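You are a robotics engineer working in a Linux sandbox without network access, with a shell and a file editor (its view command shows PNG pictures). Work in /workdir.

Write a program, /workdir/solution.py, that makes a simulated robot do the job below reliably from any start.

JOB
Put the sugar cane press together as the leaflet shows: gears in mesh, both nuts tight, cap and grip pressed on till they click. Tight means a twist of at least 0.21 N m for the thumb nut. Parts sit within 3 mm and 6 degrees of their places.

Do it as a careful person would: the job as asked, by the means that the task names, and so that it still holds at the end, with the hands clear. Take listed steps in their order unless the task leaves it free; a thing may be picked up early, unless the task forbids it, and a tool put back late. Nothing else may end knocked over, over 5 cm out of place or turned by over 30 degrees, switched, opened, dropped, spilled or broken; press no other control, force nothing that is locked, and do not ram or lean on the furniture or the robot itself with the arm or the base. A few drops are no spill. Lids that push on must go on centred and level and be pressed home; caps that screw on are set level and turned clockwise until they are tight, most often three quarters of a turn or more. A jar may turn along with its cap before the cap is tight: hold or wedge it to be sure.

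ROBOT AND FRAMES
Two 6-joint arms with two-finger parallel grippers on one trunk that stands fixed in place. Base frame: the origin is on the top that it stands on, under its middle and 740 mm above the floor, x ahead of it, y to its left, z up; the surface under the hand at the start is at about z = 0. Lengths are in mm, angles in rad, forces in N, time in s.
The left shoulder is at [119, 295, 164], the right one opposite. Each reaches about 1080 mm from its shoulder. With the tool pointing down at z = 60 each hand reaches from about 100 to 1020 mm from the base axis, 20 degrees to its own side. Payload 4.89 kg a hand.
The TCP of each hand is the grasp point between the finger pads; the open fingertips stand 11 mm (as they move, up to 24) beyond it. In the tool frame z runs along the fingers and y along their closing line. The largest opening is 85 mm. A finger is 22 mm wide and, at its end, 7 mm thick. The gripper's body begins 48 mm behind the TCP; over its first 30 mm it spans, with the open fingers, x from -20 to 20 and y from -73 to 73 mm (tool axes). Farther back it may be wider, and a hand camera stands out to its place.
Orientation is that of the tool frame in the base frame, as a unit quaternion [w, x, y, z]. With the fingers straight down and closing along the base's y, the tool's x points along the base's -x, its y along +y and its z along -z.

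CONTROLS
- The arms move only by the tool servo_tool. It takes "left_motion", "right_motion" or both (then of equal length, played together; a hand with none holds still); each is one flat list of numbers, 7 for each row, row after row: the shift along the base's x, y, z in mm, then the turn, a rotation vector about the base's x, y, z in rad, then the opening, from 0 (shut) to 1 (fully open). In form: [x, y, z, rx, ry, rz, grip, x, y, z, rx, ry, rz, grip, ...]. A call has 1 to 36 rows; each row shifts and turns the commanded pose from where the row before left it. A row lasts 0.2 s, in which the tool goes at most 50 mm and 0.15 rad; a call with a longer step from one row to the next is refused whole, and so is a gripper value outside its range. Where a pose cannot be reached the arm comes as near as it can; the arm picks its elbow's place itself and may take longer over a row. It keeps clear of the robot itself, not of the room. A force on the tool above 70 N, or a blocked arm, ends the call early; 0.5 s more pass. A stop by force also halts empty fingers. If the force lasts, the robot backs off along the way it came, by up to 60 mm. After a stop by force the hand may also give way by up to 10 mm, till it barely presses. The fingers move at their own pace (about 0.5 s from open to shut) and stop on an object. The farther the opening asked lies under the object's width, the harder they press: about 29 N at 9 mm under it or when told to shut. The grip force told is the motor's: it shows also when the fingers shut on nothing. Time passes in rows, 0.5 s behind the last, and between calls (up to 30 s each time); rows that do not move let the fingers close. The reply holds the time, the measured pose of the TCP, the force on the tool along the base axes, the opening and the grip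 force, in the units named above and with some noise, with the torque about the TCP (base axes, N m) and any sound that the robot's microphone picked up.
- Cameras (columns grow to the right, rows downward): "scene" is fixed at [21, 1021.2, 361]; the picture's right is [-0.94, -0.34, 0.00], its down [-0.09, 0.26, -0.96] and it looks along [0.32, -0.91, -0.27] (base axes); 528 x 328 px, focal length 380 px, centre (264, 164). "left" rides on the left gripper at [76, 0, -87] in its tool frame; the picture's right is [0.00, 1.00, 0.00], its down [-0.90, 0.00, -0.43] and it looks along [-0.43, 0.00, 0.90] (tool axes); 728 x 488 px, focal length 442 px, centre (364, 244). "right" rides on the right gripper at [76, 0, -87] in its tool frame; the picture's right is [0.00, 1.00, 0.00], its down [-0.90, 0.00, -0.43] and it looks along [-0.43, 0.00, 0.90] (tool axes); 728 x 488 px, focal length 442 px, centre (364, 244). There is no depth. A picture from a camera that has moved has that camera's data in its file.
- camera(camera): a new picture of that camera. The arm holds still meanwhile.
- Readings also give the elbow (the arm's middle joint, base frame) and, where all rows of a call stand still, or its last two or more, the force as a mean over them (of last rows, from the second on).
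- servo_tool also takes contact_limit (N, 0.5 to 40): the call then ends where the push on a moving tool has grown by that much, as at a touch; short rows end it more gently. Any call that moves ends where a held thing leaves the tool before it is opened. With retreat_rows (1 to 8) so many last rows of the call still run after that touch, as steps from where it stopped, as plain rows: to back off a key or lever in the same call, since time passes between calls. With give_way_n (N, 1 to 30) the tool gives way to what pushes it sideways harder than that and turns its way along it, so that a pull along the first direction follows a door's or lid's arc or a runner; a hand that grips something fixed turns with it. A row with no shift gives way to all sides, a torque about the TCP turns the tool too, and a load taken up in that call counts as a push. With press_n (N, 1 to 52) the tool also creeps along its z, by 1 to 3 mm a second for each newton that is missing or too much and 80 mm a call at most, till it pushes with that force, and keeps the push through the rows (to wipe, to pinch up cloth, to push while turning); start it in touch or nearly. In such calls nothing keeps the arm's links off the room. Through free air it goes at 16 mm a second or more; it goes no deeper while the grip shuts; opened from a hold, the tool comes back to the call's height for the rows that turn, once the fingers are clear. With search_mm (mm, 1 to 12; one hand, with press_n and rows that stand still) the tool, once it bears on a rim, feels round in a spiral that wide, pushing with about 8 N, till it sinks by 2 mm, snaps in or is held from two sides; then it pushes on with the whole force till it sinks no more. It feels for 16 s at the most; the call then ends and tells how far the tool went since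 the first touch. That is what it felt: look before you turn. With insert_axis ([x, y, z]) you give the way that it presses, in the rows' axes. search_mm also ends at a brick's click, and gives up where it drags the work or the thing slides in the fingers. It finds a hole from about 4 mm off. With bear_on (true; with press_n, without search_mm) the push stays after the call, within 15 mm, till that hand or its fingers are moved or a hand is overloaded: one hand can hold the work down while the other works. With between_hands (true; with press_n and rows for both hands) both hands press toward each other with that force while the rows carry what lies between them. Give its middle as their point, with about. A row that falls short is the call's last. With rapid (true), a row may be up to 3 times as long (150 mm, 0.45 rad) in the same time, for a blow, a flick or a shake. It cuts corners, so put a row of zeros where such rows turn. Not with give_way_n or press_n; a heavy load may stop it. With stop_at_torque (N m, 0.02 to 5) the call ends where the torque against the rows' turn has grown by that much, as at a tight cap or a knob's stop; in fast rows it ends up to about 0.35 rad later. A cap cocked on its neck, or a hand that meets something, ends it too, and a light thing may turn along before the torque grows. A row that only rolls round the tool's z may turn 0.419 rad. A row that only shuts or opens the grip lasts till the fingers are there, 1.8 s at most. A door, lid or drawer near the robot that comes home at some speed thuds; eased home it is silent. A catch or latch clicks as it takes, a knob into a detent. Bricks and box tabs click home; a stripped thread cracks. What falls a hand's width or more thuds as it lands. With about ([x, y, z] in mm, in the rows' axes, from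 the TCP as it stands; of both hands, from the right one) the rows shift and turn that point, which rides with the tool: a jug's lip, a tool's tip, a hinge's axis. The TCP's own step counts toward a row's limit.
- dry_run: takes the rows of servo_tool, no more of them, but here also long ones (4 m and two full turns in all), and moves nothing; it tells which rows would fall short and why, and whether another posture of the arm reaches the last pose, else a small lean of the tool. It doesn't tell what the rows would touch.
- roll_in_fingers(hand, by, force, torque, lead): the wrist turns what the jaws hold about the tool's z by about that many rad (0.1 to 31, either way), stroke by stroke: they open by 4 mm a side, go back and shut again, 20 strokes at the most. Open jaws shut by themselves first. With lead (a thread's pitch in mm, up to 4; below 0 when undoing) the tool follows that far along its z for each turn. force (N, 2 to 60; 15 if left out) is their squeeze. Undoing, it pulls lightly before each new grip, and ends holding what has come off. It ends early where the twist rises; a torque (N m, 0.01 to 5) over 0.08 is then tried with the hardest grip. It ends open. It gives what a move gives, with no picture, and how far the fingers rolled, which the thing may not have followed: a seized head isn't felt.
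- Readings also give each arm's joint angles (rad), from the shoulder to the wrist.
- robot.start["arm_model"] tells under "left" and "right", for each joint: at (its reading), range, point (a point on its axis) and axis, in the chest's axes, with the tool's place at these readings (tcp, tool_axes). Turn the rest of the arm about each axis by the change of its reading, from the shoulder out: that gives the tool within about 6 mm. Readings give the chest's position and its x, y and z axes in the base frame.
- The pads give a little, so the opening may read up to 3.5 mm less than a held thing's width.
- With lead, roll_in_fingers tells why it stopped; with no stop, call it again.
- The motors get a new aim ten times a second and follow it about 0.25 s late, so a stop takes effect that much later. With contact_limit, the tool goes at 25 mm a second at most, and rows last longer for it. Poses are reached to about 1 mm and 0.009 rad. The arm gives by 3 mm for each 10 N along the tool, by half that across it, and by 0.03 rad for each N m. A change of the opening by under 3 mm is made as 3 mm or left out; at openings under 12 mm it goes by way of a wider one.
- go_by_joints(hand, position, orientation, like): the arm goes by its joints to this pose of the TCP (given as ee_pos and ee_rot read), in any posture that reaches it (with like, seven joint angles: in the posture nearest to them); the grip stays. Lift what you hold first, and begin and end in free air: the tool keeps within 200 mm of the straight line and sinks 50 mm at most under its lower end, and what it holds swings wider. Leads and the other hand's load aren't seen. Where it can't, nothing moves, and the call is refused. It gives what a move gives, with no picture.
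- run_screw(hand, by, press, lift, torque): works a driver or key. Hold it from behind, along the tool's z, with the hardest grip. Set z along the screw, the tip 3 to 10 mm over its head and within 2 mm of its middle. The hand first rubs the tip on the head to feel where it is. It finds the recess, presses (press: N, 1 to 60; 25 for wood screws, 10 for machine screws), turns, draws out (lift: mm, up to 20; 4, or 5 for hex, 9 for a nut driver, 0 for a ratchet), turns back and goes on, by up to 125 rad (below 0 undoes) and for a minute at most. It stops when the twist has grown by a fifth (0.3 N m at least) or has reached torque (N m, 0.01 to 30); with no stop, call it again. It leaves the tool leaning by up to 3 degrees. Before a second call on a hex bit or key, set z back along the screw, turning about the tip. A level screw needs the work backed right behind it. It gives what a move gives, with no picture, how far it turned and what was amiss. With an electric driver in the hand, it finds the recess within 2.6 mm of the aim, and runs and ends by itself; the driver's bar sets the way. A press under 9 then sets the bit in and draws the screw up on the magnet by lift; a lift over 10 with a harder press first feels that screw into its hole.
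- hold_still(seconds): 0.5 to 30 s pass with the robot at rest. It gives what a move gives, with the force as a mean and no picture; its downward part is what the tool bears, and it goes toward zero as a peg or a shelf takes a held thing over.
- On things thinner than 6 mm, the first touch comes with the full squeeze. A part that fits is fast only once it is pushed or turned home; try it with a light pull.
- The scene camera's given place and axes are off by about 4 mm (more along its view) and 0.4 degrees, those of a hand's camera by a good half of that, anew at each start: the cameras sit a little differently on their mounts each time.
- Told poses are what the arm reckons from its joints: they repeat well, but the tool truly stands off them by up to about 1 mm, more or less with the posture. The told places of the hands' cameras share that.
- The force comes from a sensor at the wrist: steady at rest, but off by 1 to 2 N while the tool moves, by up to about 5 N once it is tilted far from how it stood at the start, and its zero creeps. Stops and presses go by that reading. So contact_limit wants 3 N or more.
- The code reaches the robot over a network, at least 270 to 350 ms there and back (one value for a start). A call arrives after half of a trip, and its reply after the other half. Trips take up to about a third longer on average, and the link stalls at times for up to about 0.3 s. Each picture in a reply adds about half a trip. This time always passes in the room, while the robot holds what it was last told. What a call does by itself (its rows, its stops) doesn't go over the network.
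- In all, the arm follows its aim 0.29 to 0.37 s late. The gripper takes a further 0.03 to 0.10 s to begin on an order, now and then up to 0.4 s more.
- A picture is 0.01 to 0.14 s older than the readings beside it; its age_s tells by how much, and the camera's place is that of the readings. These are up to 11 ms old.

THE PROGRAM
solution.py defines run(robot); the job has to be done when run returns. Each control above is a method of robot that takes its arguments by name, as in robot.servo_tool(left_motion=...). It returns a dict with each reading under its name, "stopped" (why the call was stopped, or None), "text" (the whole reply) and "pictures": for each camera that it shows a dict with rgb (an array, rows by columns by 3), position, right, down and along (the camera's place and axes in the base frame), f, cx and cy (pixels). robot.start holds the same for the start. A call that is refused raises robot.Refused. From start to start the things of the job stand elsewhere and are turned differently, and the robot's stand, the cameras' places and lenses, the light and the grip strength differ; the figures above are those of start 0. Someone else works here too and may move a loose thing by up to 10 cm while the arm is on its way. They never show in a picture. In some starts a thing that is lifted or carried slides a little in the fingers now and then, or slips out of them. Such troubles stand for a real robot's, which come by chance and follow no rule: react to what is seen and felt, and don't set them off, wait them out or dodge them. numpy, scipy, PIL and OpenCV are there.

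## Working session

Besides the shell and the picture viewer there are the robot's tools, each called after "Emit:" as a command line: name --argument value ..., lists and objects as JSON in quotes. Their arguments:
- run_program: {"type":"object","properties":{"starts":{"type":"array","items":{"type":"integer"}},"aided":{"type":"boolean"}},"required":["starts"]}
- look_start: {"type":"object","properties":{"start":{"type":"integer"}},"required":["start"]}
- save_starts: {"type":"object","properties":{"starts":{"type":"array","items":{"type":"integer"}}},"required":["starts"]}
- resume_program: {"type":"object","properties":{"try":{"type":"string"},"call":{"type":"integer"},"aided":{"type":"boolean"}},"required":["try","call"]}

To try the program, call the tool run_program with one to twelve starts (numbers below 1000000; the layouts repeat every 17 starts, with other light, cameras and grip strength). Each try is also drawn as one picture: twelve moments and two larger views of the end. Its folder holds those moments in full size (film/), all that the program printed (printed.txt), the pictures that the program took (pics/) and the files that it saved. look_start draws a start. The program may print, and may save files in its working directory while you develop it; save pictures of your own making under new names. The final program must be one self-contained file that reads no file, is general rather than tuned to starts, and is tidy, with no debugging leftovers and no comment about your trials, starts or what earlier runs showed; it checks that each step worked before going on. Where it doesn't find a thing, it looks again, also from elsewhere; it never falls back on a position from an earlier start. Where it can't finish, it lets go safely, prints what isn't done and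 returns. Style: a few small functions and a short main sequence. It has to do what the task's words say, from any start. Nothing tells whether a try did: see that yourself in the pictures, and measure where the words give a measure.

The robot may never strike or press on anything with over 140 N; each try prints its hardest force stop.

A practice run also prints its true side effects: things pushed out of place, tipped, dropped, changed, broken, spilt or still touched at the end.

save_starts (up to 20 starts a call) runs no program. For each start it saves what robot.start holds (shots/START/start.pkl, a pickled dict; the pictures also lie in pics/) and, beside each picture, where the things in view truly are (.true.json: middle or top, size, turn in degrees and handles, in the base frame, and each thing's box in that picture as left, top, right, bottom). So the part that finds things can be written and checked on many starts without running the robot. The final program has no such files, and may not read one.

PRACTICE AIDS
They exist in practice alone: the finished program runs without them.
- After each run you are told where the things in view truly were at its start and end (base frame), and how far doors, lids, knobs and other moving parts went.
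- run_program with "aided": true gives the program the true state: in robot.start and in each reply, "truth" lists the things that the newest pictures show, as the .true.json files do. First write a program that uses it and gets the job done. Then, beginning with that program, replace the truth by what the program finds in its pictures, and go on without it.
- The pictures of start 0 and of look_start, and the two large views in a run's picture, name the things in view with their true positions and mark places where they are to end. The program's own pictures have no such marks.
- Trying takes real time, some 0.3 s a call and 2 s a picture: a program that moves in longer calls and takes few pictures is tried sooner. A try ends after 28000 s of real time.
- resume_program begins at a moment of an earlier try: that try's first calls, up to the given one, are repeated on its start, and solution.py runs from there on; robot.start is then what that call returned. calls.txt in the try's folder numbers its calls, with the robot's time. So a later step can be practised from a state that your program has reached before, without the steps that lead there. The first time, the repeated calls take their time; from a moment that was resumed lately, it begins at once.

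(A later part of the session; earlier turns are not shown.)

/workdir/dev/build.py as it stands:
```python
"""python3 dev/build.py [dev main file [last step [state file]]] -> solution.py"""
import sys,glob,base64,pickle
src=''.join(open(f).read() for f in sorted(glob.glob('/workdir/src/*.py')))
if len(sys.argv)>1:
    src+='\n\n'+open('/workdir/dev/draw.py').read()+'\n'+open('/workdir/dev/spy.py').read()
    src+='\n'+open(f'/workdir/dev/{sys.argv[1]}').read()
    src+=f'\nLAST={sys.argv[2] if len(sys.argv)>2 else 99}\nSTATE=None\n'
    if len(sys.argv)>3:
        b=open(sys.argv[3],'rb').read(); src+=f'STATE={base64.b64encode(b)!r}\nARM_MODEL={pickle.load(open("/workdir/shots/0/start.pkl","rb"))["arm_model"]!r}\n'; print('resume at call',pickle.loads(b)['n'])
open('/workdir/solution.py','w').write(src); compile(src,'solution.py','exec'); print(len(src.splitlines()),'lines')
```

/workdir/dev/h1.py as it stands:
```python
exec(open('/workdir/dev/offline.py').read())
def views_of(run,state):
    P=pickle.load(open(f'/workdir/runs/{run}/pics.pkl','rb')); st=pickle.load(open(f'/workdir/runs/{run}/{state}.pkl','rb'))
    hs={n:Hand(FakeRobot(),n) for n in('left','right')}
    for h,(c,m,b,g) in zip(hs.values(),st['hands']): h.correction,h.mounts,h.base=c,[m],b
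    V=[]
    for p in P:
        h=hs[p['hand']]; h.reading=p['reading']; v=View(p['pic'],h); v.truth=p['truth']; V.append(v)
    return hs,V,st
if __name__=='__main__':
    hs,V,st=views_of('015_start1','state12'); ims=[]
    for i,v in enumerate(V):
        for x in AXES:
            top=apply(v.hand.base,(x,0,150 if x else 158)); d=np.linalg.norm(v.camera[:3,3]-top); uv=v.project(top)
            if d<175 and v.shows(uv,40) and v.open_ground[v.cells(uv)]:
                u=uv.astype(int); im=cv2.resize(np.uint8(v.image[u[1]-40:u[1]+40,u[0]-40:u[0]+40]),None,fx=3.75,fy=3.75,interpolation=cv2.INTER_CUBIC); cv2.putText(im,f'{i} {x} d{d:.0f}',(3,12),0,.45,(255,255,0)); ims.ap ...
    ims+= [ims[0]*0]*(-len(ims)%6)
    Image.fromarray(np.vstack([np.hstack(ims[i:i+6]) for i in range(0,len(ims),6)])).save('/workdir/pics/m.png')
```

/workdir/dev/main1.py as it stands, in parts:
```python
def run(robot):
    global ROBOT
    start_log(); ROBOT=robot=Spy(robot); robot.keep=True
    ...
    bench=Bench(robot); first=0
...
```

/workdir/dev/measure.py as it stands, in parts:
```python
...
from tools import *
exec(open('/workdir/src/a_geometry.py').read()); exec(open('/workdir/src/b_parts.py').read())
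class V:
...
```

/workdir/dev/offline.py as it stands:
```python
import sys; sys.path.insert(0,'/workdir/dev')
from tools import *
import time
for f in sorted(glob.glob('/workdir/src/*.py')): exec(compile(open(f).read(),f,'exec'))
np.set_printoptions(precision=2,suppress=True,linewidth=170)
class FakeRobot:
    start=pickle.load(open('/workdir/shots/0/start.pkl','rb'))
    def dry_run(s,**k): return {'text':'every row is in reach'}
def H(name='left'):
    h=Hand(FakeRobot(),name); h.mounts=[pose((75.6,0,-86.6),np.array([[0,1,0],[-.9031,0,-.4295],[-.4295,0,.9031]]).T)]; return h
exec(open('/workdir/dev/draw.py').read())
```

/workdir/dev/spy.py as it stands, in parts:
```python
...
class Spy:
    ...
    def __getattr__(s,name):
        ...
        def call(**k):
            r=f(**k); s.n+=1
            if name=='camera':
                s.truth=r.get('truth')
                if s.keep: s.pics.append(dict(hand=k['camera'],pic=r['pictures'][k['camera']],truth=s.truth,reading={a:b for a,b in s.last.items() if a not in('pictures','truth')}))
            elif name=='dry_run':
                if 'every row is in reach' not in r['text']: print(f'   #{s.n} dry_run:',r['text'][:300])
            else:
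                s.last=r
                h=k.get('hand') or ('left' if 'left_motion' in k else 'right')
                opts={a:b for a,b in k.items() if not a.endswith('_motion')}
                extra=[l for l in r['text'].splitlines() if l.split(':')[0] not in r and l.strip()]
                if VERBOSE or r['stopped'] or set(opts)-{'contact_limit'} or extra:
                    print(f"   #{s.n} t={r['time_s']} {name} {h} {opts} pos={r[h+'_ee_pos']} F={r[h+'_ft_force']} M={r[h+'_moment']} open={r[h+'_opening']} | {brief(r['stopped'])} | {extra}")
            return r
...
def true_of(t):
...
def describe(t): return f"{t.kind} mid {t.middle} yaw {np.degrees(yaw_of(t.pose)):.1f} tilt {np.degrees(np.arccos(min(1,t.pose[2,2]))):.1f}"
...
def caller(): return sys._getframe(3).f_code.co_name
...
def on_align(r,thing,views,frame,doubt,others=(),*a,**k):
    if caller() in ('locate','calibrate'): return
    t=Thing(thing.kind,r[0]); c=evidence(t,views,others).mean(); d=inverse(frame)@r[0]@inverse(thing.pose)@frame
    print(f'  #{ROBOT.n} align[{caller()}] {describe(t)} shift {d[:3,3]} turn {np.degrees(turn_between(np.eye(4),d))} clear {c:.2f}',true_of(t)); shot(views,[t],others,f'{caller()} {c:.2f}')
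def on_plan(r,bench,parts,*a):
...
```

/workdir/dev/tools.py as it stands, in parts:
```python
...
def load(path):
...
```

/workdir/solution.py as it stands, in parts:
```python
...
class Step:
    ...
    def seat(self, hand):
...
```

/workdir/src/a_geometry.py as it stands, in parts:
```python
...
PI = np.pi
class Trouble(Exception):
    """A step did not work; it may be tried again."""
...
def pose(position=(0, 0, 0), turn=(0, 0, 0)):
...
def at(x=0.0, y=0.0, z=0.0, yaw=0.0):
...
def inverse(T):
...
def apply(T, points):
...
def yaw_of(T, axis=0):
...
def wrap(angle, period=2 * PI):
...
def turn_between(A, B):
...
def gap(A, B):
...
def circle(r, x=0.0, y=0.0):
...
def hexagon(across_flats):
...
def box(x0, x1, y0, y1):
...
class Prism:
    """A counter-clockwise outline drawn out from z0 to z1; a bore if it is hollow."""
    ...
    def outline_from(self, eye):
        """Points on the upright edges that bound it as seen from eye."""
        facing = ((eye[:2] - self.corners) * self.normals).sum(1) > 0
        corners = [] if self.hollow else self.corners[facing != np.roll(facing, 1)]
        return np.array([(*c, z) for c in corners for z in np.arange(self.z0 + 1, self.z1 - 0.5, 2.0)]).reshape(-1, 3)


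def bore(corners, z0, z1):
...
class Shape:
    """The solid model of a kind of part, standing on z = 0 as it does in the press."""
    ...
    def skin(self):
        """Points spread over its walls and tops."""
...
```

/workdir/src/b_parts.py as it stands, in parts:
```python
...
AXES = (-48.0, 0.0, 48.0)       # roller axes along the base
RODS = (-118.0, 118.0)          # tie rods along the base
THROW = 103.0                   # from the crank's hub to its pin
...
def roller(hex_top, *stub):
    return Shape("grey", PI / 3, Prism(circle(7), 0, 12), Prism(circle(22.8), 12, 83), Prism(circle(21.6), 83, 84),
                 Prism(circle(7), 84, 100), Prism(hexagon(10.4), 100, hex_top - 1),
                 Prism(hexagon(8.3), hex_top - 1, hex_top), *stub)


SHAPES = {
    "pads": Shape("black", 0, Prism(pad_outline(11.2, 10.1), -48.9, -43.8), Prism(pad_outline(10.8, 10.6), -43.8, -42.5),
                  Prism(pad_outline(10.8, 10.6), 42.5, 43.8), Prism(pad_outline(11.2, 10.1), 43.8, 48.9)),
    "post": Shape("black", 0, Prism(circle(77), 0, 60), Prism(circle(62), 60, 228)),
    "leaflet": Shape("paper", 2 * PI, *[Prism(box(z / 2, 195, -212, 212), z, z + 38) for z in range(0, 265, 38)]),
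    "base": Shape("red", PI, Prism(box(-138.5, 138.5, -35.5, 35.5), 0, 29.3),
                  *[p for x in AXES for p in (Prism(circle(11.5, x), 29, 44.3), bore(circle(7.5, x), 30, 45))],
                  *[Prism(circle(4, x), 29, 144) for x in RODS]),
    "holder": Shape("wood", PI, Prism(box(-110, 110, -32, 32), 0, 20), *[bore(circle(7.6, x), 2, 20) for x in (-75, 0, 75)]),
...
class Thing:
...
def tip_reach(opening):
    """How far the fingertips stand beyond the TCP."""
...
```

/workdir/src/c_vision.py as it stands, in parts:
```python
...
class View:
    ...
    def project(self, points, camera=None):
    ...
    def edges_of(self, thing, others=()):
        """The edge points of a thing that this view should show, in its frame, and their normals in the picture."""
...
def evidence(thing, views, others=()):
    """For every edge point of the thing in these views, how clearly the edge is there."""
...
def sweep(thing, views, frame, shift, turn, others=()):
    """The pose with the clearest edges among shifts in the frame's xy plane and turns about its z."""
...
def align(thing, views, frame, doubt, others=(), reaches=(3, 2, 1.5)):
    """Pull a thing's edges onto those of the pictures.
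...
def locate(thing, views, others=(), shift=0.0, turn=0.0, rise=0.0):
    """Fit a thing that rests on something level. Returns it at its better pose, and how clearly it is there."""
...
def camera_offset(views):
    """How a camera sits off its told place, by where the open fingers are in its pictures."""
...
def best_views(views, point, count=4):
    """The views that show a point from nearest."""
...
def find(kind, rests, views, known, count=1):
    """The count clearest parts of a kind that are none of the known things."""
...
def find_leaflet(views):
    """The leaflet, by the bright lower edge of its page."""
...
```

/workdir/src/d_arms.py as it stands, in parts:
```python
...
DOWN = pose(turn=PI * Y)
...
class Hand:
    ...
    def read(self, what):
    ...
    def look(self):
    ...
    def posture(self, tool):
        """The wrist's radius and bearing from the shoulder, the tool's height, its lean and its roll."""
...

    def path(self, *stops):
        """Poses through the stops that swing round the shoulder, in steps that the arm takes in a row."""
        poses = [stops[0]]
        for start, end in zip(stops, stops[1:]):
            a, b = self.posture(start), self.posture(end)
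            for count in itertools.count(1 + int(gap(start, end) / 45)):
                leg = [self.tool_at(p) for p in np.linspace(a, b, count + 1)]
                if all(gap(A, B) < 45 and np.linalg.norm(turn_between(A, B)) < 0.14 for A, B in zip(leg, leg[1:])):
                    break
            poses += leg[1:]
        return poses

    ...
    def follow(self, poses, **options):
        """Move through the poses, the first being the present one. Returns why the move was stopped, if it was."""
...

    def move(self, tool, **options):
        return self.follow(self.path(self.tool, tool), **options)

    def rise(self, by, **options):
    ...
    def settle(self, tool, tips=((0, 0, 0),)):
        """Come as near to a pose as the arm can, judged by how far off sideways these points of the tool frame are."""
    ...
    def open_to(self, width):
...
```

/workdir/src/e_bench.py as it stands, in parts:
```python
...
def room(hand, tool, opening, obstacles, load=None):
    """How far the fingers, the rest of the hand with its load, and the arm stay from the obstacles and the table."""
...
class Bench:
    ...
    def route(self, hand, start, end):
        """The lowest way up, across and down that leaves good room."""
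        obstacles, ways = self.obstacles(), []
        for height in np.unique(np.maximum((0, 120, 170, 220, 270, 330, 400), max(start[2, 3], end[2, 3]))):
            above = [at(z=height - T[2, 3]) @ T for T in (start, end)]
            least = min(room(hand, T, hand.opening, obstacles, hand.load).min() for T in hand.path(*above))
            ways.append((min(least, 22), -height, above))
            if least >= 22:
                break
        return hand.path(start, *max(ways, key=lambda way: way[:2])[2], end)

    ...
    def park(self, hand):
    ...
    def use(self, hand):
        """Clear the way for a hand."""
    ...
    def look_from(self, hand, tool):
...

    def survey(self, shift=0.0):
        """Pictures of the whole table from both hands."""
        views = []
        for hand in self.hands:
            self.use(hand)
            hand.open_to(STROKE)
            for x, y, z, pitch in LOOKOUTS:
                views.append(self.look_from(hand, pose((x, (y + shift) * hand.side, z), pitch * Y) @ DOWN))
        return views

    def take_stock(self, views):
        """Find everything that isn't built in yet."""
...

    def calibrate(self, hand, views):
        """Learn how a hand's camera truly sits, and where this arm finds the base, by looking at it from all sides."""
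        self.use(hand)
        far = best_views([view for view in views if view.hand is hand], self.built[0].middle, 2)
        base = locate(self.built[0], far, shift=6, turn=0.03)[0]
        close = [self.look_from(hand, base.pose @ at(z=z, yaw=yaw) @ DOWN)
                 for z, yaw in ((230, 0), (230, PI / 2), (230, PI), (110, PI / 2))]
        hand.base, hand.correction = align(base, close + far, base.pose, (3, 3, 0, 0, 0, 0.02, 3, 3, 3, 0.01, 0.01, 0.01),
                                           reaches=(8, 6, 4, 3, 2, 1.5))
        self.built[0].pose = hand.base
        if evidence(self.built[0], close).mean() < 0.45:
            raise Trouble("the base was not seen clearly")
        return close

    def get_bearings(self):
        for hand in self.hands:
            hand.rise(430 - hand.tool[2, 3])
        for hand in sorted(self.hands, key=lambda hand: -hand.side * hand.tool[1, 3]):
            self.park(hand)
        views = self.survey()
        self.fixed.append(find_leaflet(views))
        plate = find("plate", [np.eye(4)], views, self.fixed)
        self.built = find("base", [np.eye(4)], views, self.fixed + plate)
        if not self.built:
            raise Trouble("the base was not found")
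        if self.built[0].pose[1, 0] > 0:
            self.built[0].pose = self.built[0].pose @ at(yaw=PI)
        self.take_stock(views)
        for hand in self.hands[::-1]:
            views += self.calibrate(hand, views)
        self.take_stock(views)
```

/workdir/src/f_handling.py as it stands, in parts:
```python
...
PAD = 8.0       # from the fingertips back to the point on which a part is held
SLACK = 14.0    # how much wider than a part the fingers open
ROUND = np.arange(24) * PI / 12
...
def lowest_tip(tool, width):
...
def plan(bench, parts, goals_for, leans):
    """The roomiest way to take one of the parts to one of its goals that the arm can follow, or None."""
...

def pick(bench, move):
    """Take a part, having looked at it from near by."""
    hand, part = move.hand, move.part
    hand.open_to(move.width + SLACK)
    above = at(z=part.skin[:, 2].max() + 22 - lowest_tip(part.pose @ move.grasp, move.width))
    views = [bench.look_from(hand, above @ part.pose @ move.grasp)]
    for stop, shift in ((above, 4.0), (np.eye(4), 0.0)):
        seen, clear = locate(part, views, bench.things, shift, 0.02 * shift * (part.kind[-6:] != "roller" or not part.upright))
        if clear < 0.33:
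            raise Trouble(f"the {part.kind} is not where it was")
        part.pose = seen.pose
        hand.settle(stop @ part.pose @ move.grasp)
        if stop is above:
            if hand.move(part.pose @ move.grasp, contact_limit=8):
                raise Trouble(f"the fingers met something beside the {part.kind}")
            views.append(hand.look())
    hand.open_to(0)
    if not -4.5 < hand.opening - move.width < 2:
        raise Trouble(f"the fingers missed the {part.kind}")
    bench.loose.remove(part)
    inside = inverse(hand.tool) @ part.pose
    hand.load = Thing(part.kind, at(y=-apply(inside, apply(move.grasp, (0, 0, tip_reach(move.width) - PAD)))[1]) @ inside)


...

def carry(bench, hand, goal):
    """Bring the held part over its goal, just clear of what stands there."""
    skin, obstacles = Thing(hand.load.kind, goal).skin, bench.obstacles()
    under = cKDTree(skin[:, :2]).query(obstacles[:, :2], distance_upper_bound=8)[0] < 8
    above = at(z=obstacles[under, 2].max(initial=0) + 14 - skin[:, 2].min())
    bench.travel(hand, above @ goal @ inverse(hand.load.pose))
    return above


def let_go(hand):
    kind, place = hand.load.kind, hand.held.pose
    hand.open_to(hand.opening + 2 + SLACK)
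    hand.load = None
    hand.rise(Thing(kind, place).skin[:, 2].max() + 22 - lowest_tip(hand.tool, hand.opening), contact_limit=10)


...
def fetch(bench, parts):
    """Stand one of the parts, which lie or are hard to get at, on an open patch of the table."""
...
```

View /workdir/pics/m.png

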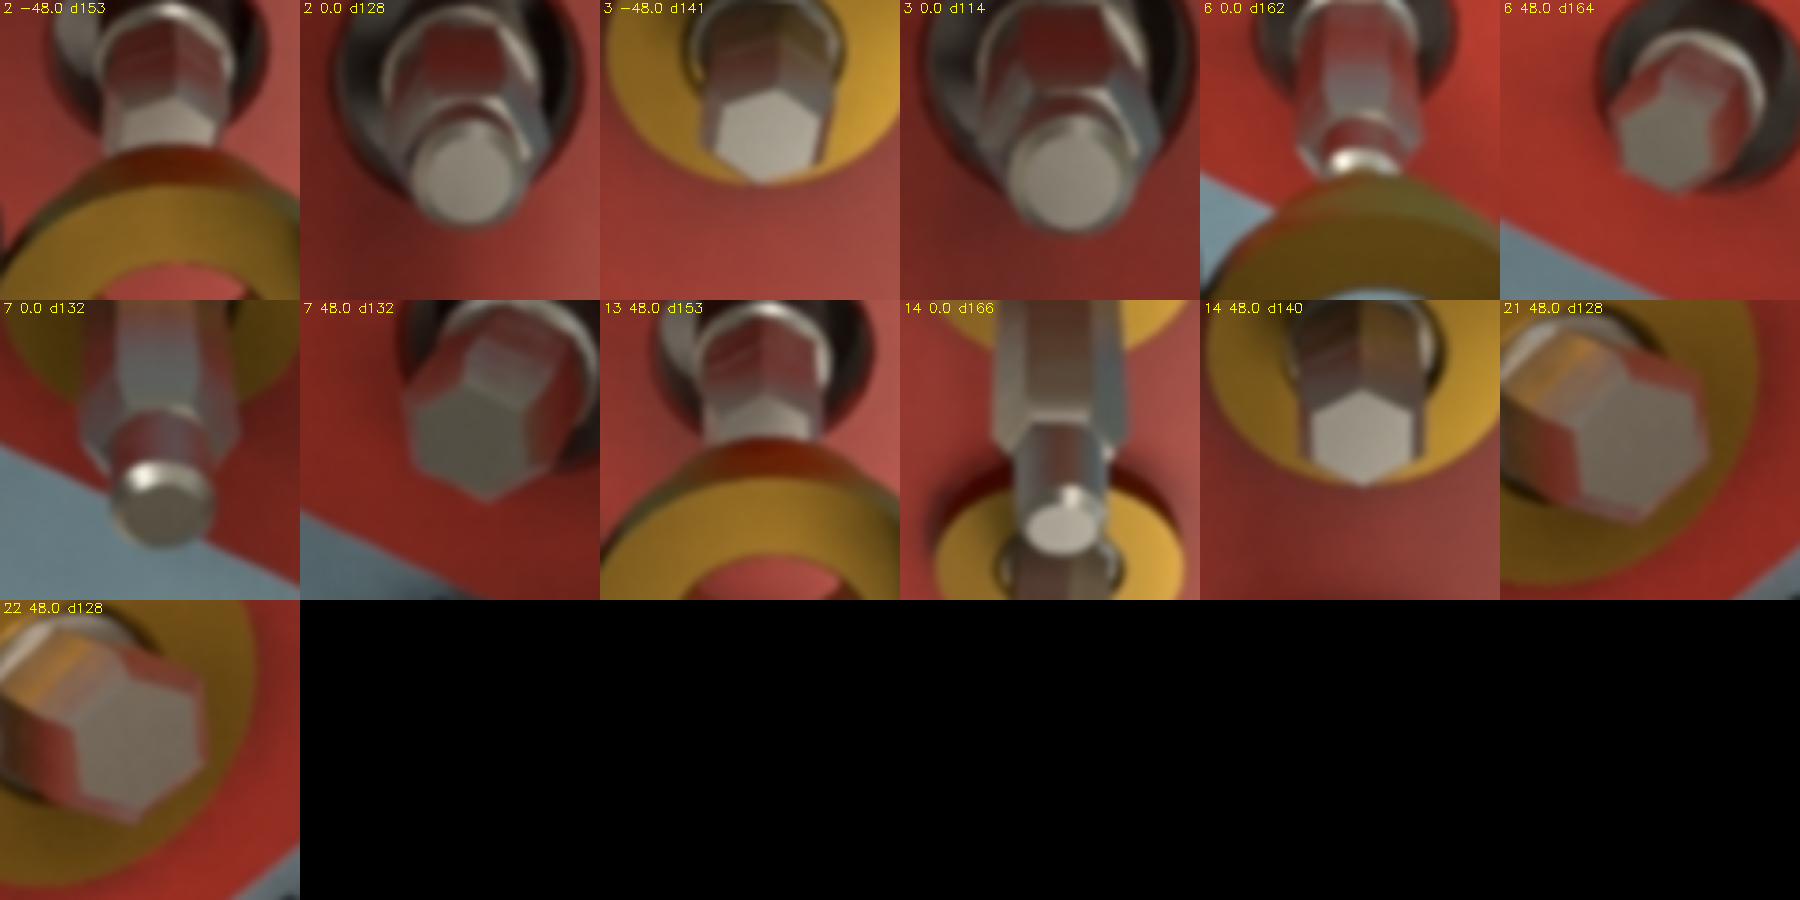

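```bash
cd /workdir && python3 - <<'E'
p='/workdir/src/a_geometry.py'; s=open(p).read()
s=s.replace('''        """Points on the upright edges that bound it as seen from eye."""
        facing = ((eye[:2] - self.corners) * self.normals).sum(1) > 0
        corners = [] if self.hollow else self.corners[facing != np.roll(facing, 1)]
''','''        """Points on its upright edges that are sharp or that bound it as seen from eye."""
        facing = ((eye[:2] - self.corners) * self.normals).sum(1) > 0
        sharp = (self.normals * np.roll(self.normals, 1, 0)).sum(1) < 0.55
        corners = [] if self.hollow else self.corners[(facing != np.roll(facing, 1)) | (facing & sharp)]
''')
open(p,'w').write(s)
p='/workdir/src/b_parts.py'; s=open(p).read()
s=s.replace('''    "base": Shape("red", PI, Prism(box(-138.5, 138.5, -35.5, 35.5), 0, 29.3),
                  *[p for x in AXES for p in (Prism(circle(11.5, x), 29, 44.3), bore(circle(7.5, x), 30, 45))],
                  *[Prism(circle(4, x), 29, 144) for x in RODS]),''','''    "base": Shape("red", PI, Prism(box(-138.5, 138.5, -35.5, 35.5), 0, 29.7),
                  *[p for x in AXES for p in (Prism(circle(11.5, x), 29, 44.7), bore(circle(7.5, x), 30, 45))],
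                  *[Prism(circle(4, x), 29, 144.5) for x in RODS]),''')
s=s.replace('''Prism(hexagon(10.4), 100, hex_top - 1),
                 Prism(hexagon(8.3), hex_top - 1, hex_top), *stub)''','''Prism(hexagon(10.4), 100, hex_top - 2),
                 Prism(hexagon(8.3), hex_top - 2, hex_top), *stub)''')
open(p,'w').write(s)
E
cat > dev/h2.py <<'E'
__name__='x'; exec(open('/workdir/dev/h1.py').read())
hs,V,st=views_of('015_start1','state12'); built=[Thing(*t) for t in st['built']]; ims=[]
for k,idx,true in ((2,[3],-9),(2,[2,3],-9),(3,[3],-149),(3,[7],-149),(3,[14],-149),(3,[3,7],-149),(4,[7],61),(4,[14],61),(4,[22],61)):
    t=built[k]; out=[]
    for y0 in (0,.3,.6):
        r,c=locate(Thing(t.kind,t.pose@at(yaw=y0)),[V[i] for i in idx],[b for b in built if b is not t],shift=1.5,turn=PI/6)
        out.append((round(np.degrees(wrap(yaw_of(r.pose)-np.radians(true),PI/3))),round(c,2)))
    print(t.kind,idx,out,r.pose[:3,3]-t.pose[:3,3])
    v=V[idx[-1]]; top=apply(r.pose,(0,0,118)); u=v.project(top).astype(int); im=cv2.resize(np.uint8(v.image[u[1]-50:u[1]+50,u[0]-50:u[0]+50]),None,fx=4,fy=4,interpolation=cv2.INTER_CUBIC)
    for q in v.project(apply(r.pose,v.edges_of(r,[b for b in built if b is not t])[0])): cv2.circle(im,tuple(np.round(((q-u+50.5)*4-.5)*16).astype(int)),14,(0,255,0),-1,cv2.LINE_AA,4)
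    ims.append(im)
Image.fromarray(np.vstack([np.hstack(ims[i:i+3]) for i in (0,3,6)])).save('/workdir/pics/m.png')
E
python3 dev/h2.py
```

```text
side roller [3] [(-1, np.float64(0.63)), (-1, np.float64(0.63)), (-2, np.float64(0.62))] [-1.99  1.29  0.  ]
side roller [2, 3] [(-2, np.float64(0.58)), (-2, np.float64(0.59)), (-2, np.float64(0.58))] [-1.97  1.51  0.  ]
drive roller [3] [(-1, np.float64(0.61)), (-1, np.float64(0.61)), (-1, np.float64(0.61))] [-1.03 -0.34 -0.  ]
drive roller [7] [(2, np.float64(0.49)), (1, np.float64(0.49)), (1, np.float64(0.49))] [-0.81  0.22  0.  ]
drive roller [14] [(-1, np.float64(0.58)), (-1, np.float64(0.58)), (-1, np.float64(0.58))] [-0.53 -0.95 -0.  ]
drive roller [3, 7] [(-2, np.float64(0.54)), (-2, np.float64(0.55)), (-2, np.float64(0.54))] [-0.97 -0.18 -0.  ]
side roller [7] [(-3, np.float64(0.49)), (-2, np.float64(0.49)), (-2, np.float64(0.49))] [-1.83  2.49  0.  ]
side roller [14] [(-1, np.float64(0.63)), (-1, np.float64(0.63)), (-1, np.float64(0.63))] [-1.64  1.39  0.  ]
side roller [22] [(1, np.float64(0.5)), (1, np.float64(0.5)), (1, np.float64(0.5))] [-0.34 -0.14  0.  ]
```

View /workdir/pics/m.png

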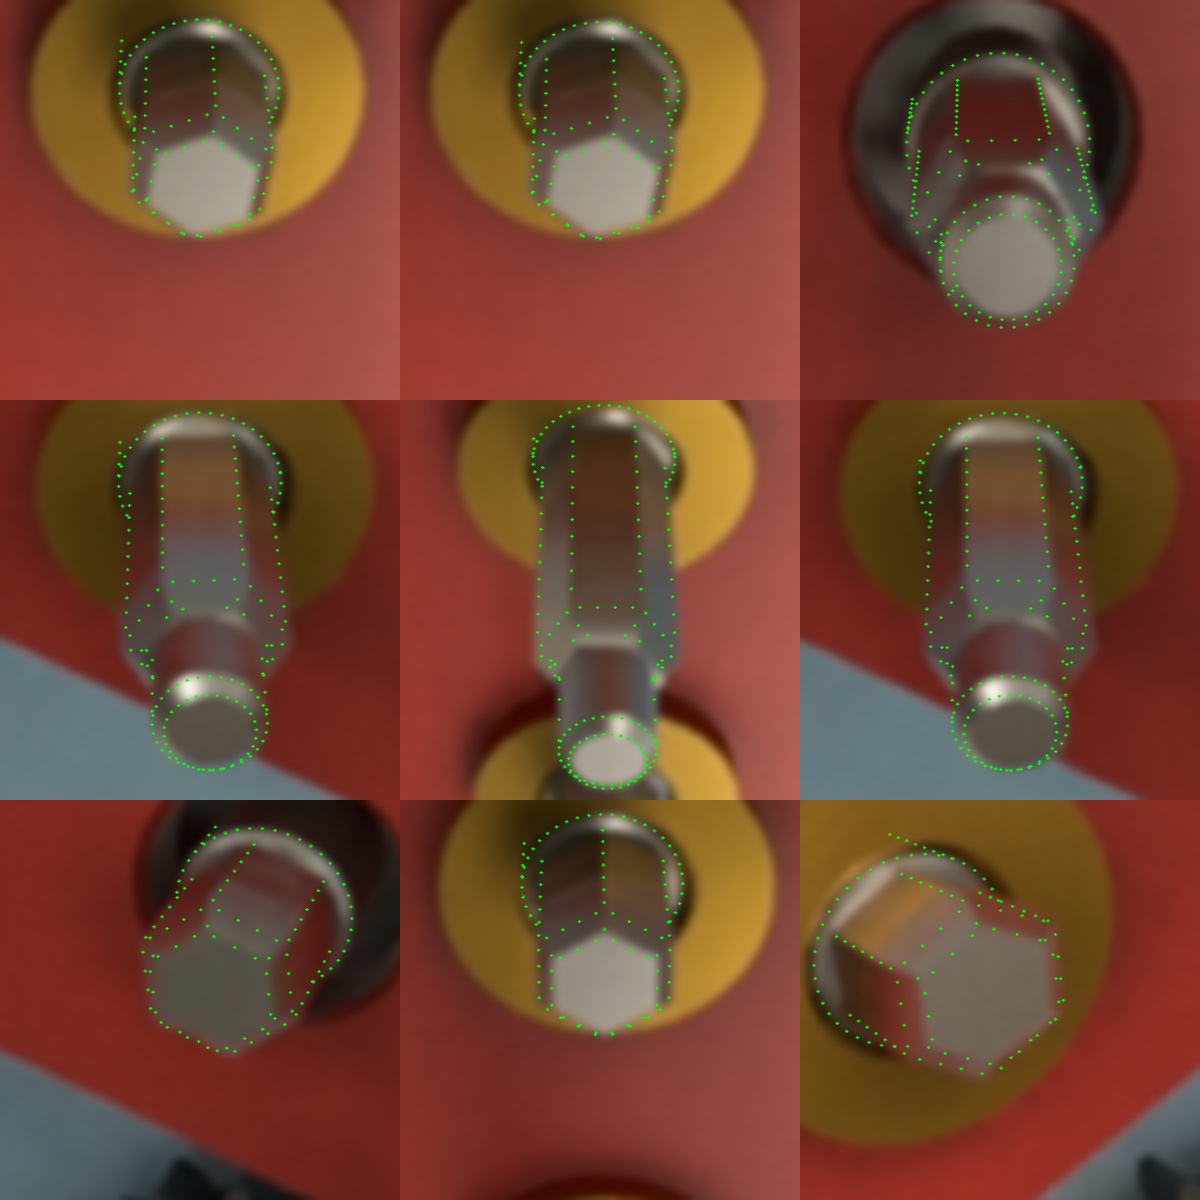

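```bash
cd /workdir
python3 - <<'E'
p='/workdir/src/d_arms.py'; s=open(p).read()
s=s.replace('''    def path(self, *stops):
        """Poses through the stops that swing round the shoulder, in steps that the arm takes in a row."""''','''    def path(self, *stops, pace=45.0):
        """Poses through the stops that swing round the shoulder, in steps that the arm takes in a row."""''')
s=s.replace("itertools.count(1 + int(gap(start, end) / 45))","itertools.count(1 + int(gap(start, end) / pace))")
s=s.replace('''    def move(self, tool, **options):
        return self.follow(self.path(self.tool, tool), **options)
''','''    def move(self, tool, pace=45.0, **options):
        return self.follow(self.path(self.tool, tool, pace=pace), **options)
''')
open(p,'w').write(s)

p='/workdir/src/e_bench.py'; s=open(p).read()
a=s.index('    def calibrate(')
s=s[:a]+'''    def calibrate(self, hand, views):
        """Learn how a hand's camera points, and where this arm finds the base, by looking at it from three sides."""
        self.use(hand)
        far = best_views([view for view in views if view.hand is hand], self.built[0].middle, 2)
        base = locate(self.built[0], far, shift=6, turn=0.03)[0]
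        close = [self.look_from(hand, base.pose @ at(z=z, yaw=yaw) @ DOWN)
                 for z, yaw in ((230, 0), (230, PI), (230, PI / 2), (160, PI / 2))]
        hand.base, pointing = align(base, close + far, base.pose, (3, 3, 1, 0, 0, 0.02, 0, 0, 0, 0.01, 0.01, 0.002),
                                    reaches=(6, 4, 3, 2, 1.5))
        hand.correction, self.built[0].pose = hand.correction @ pointing, hand.base
        if evidence(self.built[0], close).mean() < 0.45:
            raise Trouble("the base was not seen clearly")
        return close

    def get_bearings(self):
        for hand in self.hands:
            hand.rise(430 - hand.tool[2, 3])
        for hand in sorted(self.hands, key=lambda hand: -hand.side * hand.tool[1, 3]):
            self.park(hand)
        views = self.survey()
        for hand in self.hands:
            hand.correction = camera_offset([view for view in views if view.hand is hand])
        self.fixed.append(find_leaflet(views))
        plate = find("plate", [np.eye(4)], views, self.fixed)
        self.built = find("base", [np.eye(4)], views, self.fixed + plate)
        if not self.built:
            raise Trouble("the base was not found")
        if self.built[0].pose[1, 0] > 0:
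            self.built[0].pose = self.built[0].pose @ at(yaw=PI)
        for hand in self.hands[::-1]:
            views += self.calibrate(hand, views)
        self.take_stock(views)
'''
s=s.replace('''    def survey(self''','''    def inspect(self, hand, tool):
        """Two pictures of what lies before the fingers: one with the tool rolled aside, one from this pose."""
        obstacles = self.obstacles()
        rolled = (tool @ at(yaw=roll) for roll in np.sign(hand.posture(tool)[5]) * np.array([-1.5, 1.5, -1, 1, -0.5, 0.5]))
        aside = next((T for T in rolled if room(hand, T, hand.opening, obstacles).min() > 10
                      and hand.reaches(self.route(hand, hand.tool, T))), at(z=30) @ tool)
        return [self.look_from(hand, aside), self.look_from(hand, tool)]

    def survey(self''')
s=s.replace('''            if least >= 22:
                break''','''            if least >= wanted:
                break''').replace("ways.append((min(least, 22), -height, above))","ways.append((min(least, wanted), -height, above))").replace('''        obstacles, ways = self.obstacles(), []
''','''        obstacles, ways, wanted = self.obstacles(), [], 22 if gap(start, end) > 5 else 10
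''')
open(p,'w').write(s)

p='/workdir/src/f_handling.py'; s=open(p).read()
a=s.index('def pick('); b=s.index('def carry(')
s=s[:a]+'''def clear_of(thing, tool, width):
    """The tool's pose raised till the fingertips are well above a thing."""
    return at(z=thing.skin[:, 2].max() + 22 - lowest_tip(tool, width)) @ tool


def pick(bench, move):
    """Take a part, having looked at it from near by."""
    hand, part = move.hand, move.part
    hand.open_to(move.width + SLACK)
    views = bench.inspect(hand, clear_of(part, part.pose @ move.grasp, move.width))
    hexagonal = "roller" in part.kind and part.upright
    seen, clear = locate(part, views, bench.things, shift=4, turn=PI / 6 if hexagonal else 0.08, rise=1)
    if clear < 0.33:
        raise Trouble(f"the {part.kind} is not where it was")
    part.pose = pose(seen.pose[:3, 3], part.pose[:3, :3]) if hexagonal else seen.pose
    tool = part.pose @ move.grasp
    if hand.move(clear_of(part, tool, move.width)) or hand.move(tool, contact_limit=8):
        raise Trouble(f"the fingers met something beside the {part.kind}")
    hand.settle(tool)
    hand.open_to(0)
    if not -4.5 < hand.opening - move.width < 2:
        raise Trouble(f"the fingers missed the {part.kind}")
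    bench.loose.remove(part)
    inside = inverse(hand.tool) @ part.pose
    hand.load = Thing(part.kind, at(y=-apply(inside, apply(move.grasp, (0, 0, tip_reach(move.width) - PAD)))[1]) @ inside)


def check_load(bench, hand):
    """See whether the part still sits in the fingers as it did, and if not, how it does."""
    view = hand.look()
    pads = view.tool @ at(z=tip_reach(hand.opening) - PAD) @ pose(turn=PI / 2 * X)
    held = Thing(hand.load.kind, view.tool @ hand.load.pose)
    slid = Thing(held.kind, sweep(held, [view], pads, 7, 0.2, bench.built))
    slid.pose = align(slid, [view], pads, (2, 2, 0, 0, 0, 0.05), bench.built)[0]
    still, moved = (evidence(thing, [view], bench.built).mean() for thing in (held, slid))
    print(f"   still {still:.2f} moved {moved:.2f}", apply(inverse(view.tool), slid.middle) - apply(inverse(view.tool), held.middle), np.degrees(turn_between(inverse(view.tool) @ held.pose, inverse(view.tool) @ slid.pose)))
    if max(still, moved) < 0.3:
        raise Trouble(f"the {held.kind} has slipped")
    if moved > still + 0.08:
        hand.load = Thing(held.kind, inverse(view.tool) @ slid.pose)


'''+s[b:]
s=s.replace('''    kind, place = hand.load.kind, hand.held.pose
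    hand.open_to(hand.opening + 2 + SLACK)
    hand.load = None
    hand.rise(Thing(kind, place).skin[:, 2].max() + 22 - lowest_tip(hand.tool, hand.opening), contact_limit=10)
''','''    part = hand.held
    hand.open_to(hand.opening + 2 + SLACK)
    hand.load = None
    hand.move(clear_of(part, hand.tool, hand.opening), contact_limit=10)
''')
open(p,'w').write(s)
E
cat > src/g_steps.py <<'E'


# ---------------------------------------------------------------- the leaflet's steps

TIGHT = 0.3     # N m
PITCH = 1.25
# Offsets along the tool's x and y at which a part is tried where it does not go in.
TRIES = ((0, 0), (1, 0), (-1, 0), (0, 1), (0, -1), (2, 0), (-2, 0), (1.3, 1.3), (-1.3, -1.3), (1.3, -1.3), (-1.3, 1.3))


def enter(hand, step, goal):
    """Lower the held part a little way into its fit, trying round about where it does not go in."""
    for offset in TRIES:
        start = at(z=step.entry - step.z + 2.5) @ goal @ inverse(hand.load.pose) @ at(*offset)
        hand.move(start, contact_limit=6)
        hand.settle(start, [hand.load.pose[:3, 3], hand.load.middle])
        hand.rise(-7.5, pace=0.8, contact_limit=4)
        print("   entered", offset, start[2, 3] - hand.tool[2, 3])
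        if start[2, 3] - hand.tool[2, 3] > 2.5 + step.lead_in:
            return
        hand.move(start)
    raise Trouble(f"the {step.kind} does not go onto its place")


def push_home(hand, step, goal):
    """Lower the held part onto its seat, feeling for the fit where it sticks."""
    for _ in range(3):
        hand.rise(goal[2, 3] - 3 - hand.held.pose[2, 3], pace=2.5, contact_limit=7)
        print("   above seat", hand.held.pose[:3, 3] - goal[:3, 3])
        if hand.held.pose[2, 3] - goal[2, 3] < step.drop + 2:
            return
        hand.follow([hand.tool], press_n=10, search_mm=3)
    raise Trouble(f"the {step.kind} does not go down to its seat")


def slide_on(hand, step, goal, twist):
    enter(hand, step, goal @ at(yaw=twist))
    if twist:
        hand.rise(step.entry - step.z - 8 + goal[2, 3] - hand.held.pose[2, 3], contact_limit=7)
        hand.move(at(z=hand.held.pose[2, 3] - goal[2, 3]) @ goal @ inverse(hand.load.pose))
    push_home(hand, step, goal)


def screw_on(hand, step, goal, twist):
    enter(hand, step, goal)
    for _ in range(5):
        hand.reading = hand.robot.roll_in_fingers(hand=hand.name, by=31, torque=TIGHT, lead=PITCH)
        print(hand.reading["text"])
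        if hand.reading["stopped"]:
            return


def press_on(hand, step, goal, twist):
    enter(hand, step, goal)
    for force in (20, 35, 45):
        hand.follow([hand.tool] * 10, press_n=force)
        print("   above seat", hand.held.pose[:3, 3] - goal[:3, 3])
        if "click" in hand.reading["text"]:
            return
    raise Trouble(f"the {step.kind} did not click")


@dataclass
class Step:
    """Where a part belongs in the base's frame, and how it gets there.

    Its close fit begins at the height entry, and it is in once it has gone lead_in deeper. It may be let go drop above
    its seat. mate is the kind of part onto which it goes, if that has to be looked at first.
    """
    kind: str
    x: float
    z: float
    entry: float
    fit: callable = slide_on
    lead_in: float = 3.0
    drop: float = 0.0
    yaw: float = 0.0
    mate: str = ""

    def goals(self, hand):
        period = 0 if "roller" in self.kind else SHAPES[self.kind].period
        yaws = np.arange(0, 2 * PI - 0.01, period) if period else ROUND
        return [hand.base @ at(self.x, 0, self.z, self.yaw + yaw) for yaw in yaws]


STEPS = [Step("pan", 0, 30, 45),
         Step("side roller", -48, 32, 45), Step("drive roller", 0, 32, 45), Step("side roller", 48, 32, 45),
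         *[Step("spacer", x, 30, 144.5) for x in RODS],
         Step("plate", 0, 119, 144.5),
         *[Step("bushing", x, 119, 132, drop=2) for x in AXES],
         *[Step("washer", x, 129, 144.5, drop=3) for x in RODS],
         *[Step("nut", x, 131, 144.5, screw_on, lead_in=-9) for x in RODS],
         *[Step("gear", x, 133, 148, yaw=PI / 12, mate="side roller") for x in (-48, 48)],
         Step("gear", 0, 133, 157, mate="drive roller"),
         Step("crank", 0, 147, 157, mate="drive roller"),
         Step("cap", 0, 158, 166, press_on, lead_in=-9, mate="drive roller"),
         Step("grip", THROW, 157, 187, press_on, mate="crank")]


def choose(bench, step):
    """Decide which hand takes which of the step's parts and how, first fetching one out if none can be used as it lies."""
    for _ in range(4):
        parts = [thing for thing in bench.loose if thing.kind == step.kind]
        if not parts:
            raise Trouble(f"no {step.kind} was found")
        move = plan(bench, [part for part in parts if part.upright], step.goals, [0])
        if move:
            return move
        fetch(bench, parts)
    raise Trouble(f"the {step.kind} is hard to get at")


def aim(bench, step, move):
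    """Where the part is to go, by the look of its mate, and by how much the mate's hexagon is turned from there."""
    if not step.mate:
        return move.goal, 0.0
    mate = min((thing for thing in bench.built if thing.kind == step.mate), key=lambda thing: gap(thing.pose, move.goal))
    move.hand.open_to(move.width + SLACK)
    views = bench.inspect(move.hand, clear_of(mate, move.goal @ move.grasp, move.width))
    seen, clear = locate(mate, views, bench.built, shift=2.5, turn=0.1 if mate.kind == "crank" else PI / 6, rise=1)
    if clear < 0.33:
        return move.goal, 0.0
    mate.pose, goal = seen.pose, move.goal.copy()
    goal[:2, 3] = apply(mate.pose, (THROW * (mate.kind == "crank"), 0, 0))[:2]
    return goal, wrap(yaw_of(mate.pose) - yaw_of(goal), PI / 3)


def install(bench, step):
    move = choose(bench, step)
    hand = move.hand
    goal, twist = aim(bench, step, move)
    pick(bench, move)
    carry(bench, hand, goal @ at(yaw=twist * (step.fit is slide_on)))
    check_load(bench, hand)
    step.fit(hand, step, goal, twist)
    let_go(hand)
    part, clear = locate(Thing(step.kind, goal), [hand.look()], bench.built, shift=2, turn=0.02, rise=1)
    bench.built.append(Thing(step.kind, goal))


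def do(bench, step):
    """Carry out a step; after any trouble, see where everything is now and try again."""
    for shift in (0, 40, -40, 20, -20, 0):
        try:
            return install(bench, step)
        except Trouble as trouble:
            print(f"{step.kind}: {trouble}")
        for hand in bench.hands:
            if hand.load and hand.opening < 3:
                hand.load = None
            if hand.load: raise Trouble("dev stop")
        bench.take_stock(bench.survey(shift))
        for t in bench.loose: print(describe(t))
    raise Trouble(f"the {step.kind} could not be put in its place")
E
python3 - <<'E'
s=open('/workdir/dev/spy.py').read()
s=s.replace("if caller() in ('locate','calibrate'): return","if caller() in ('locate','calibrate','camera_offset'): return")
s=s.replace("print(f'   #{s.n} dry_run:',r['text'][:300])","print(f'   #{s.n} dry_run:',r['text'][:110])")
s=s.replace("""    print(f'  #{ROBOT.n} align[{caller()}] {describe(t)} shift {d[:3,3]} turn {np.degrees(turn_between(np.eye(4),d))} clear {c:.2f}',true_of(t)); shot""","""    print(f'  #{ROBOT.n} align[{caller()}] {describe(t)}',true_of(t)); shot""")
open('/workdir/dev/spy.py','w').write(s)
E
python3 dev/build.py main1.py 14
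```

```text
1275 lines
```

Emit:
run_program --starts '[1]' --aided true

```text
start 1: the program ran to its end; ended at 1423 s after 483 calls; force stops 0; side effects: none; picture: runs/016_start1/film.png
truly, at the start (base frame, mm): juice pan middle [372.0, -337.0, 8.0], turned 2.0 degrees; side roller middle [407.0, 462.0, 58.0], turned 68.0 degrees; drive roller middle [541.0, -191.0, 67.0], turned 145.0 degrees; side roller middle [578.0, 261.0, 58.0], turned 145.0 degrees; spacer tube middle [413.0, 269.0, 52.0], turned -87.0 degrees; spacer tube middle [416.0, 209.0, 52.0], turned -87.0 degrees; top plate middle [550.0, -395.0, 5.0], turned -82.0 degrees; bronze bushing middle [455.0, -253.0, 7.0], turned 133.0 degrees; bronze bushing middle [363.0, -252.0, 7.0], turned -85.0 degrees; bronze bushing middle [155.0, -338.0, 7.0], turned -147.0 degrees; gear wheel middle [510.0, -77.0, 7.0], turned -97.0 degrees; press crank middle [201.0, -196.0, 20.0], turned 30.0 degrees; thumb nut middle [472.0, 76.0, 7.0], turned 131.0 degrees; thumb nut middle [456.0, -169.0, 7.0], turned 174.0 degrees; crank grip middle [359.0, -481.0, 13.0], turned 177.0 degrees; shaft cap middle [464.0, 28.0, 8.0], turned -166.0 degrees
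truly, at the end (base frame, mm): juice pan middle [363.0, -50.0, 38.0], turned -90.0 degrees; side roller middle [380.0, -2.0, 90.0], turned -7.0 degrees; drive roller middle [380.0, -50.0, 99.0], turned -171.0 degrees; side roller middle [380.0, -98.0, 90.0], turned 55.0 degrees; spacer tube middle [380.0, 67.0, 74.0], turned -57.0 degrees; washer middle [380.0, 68.0, 130.0], turned -90.0 degrees; spacer tube middle [380.0, -168.0, 74.0], turned -117.0 degrees; washer middle [380.0, -168.0, 130.0], turned -152.0 degrees; top plate middle [380.0, -50.0, 124.0], turned 90.0 degrees; bronze bushing middle [380.0, -2.0, 126.0], turned -136.0 degrees; bronze bushing middle [380.0, -50.0, 126.0], turned -102.0 degrees; bronze bushing middle [380.0, -98.0, 126.0], turned -73.0 degrees; gear wheel middle [510.0, -77.0, 7.0], turned -97.0 degrees; press crank middle [201.0, -196.0, 20.0], turned 30.0 degrees; thumb nut middle [380.0, 68.0, 138.0], turned 57.0 degrees; thumb nut middle [380.0, -168.0, 138.0], turned 30.0 degrees
```

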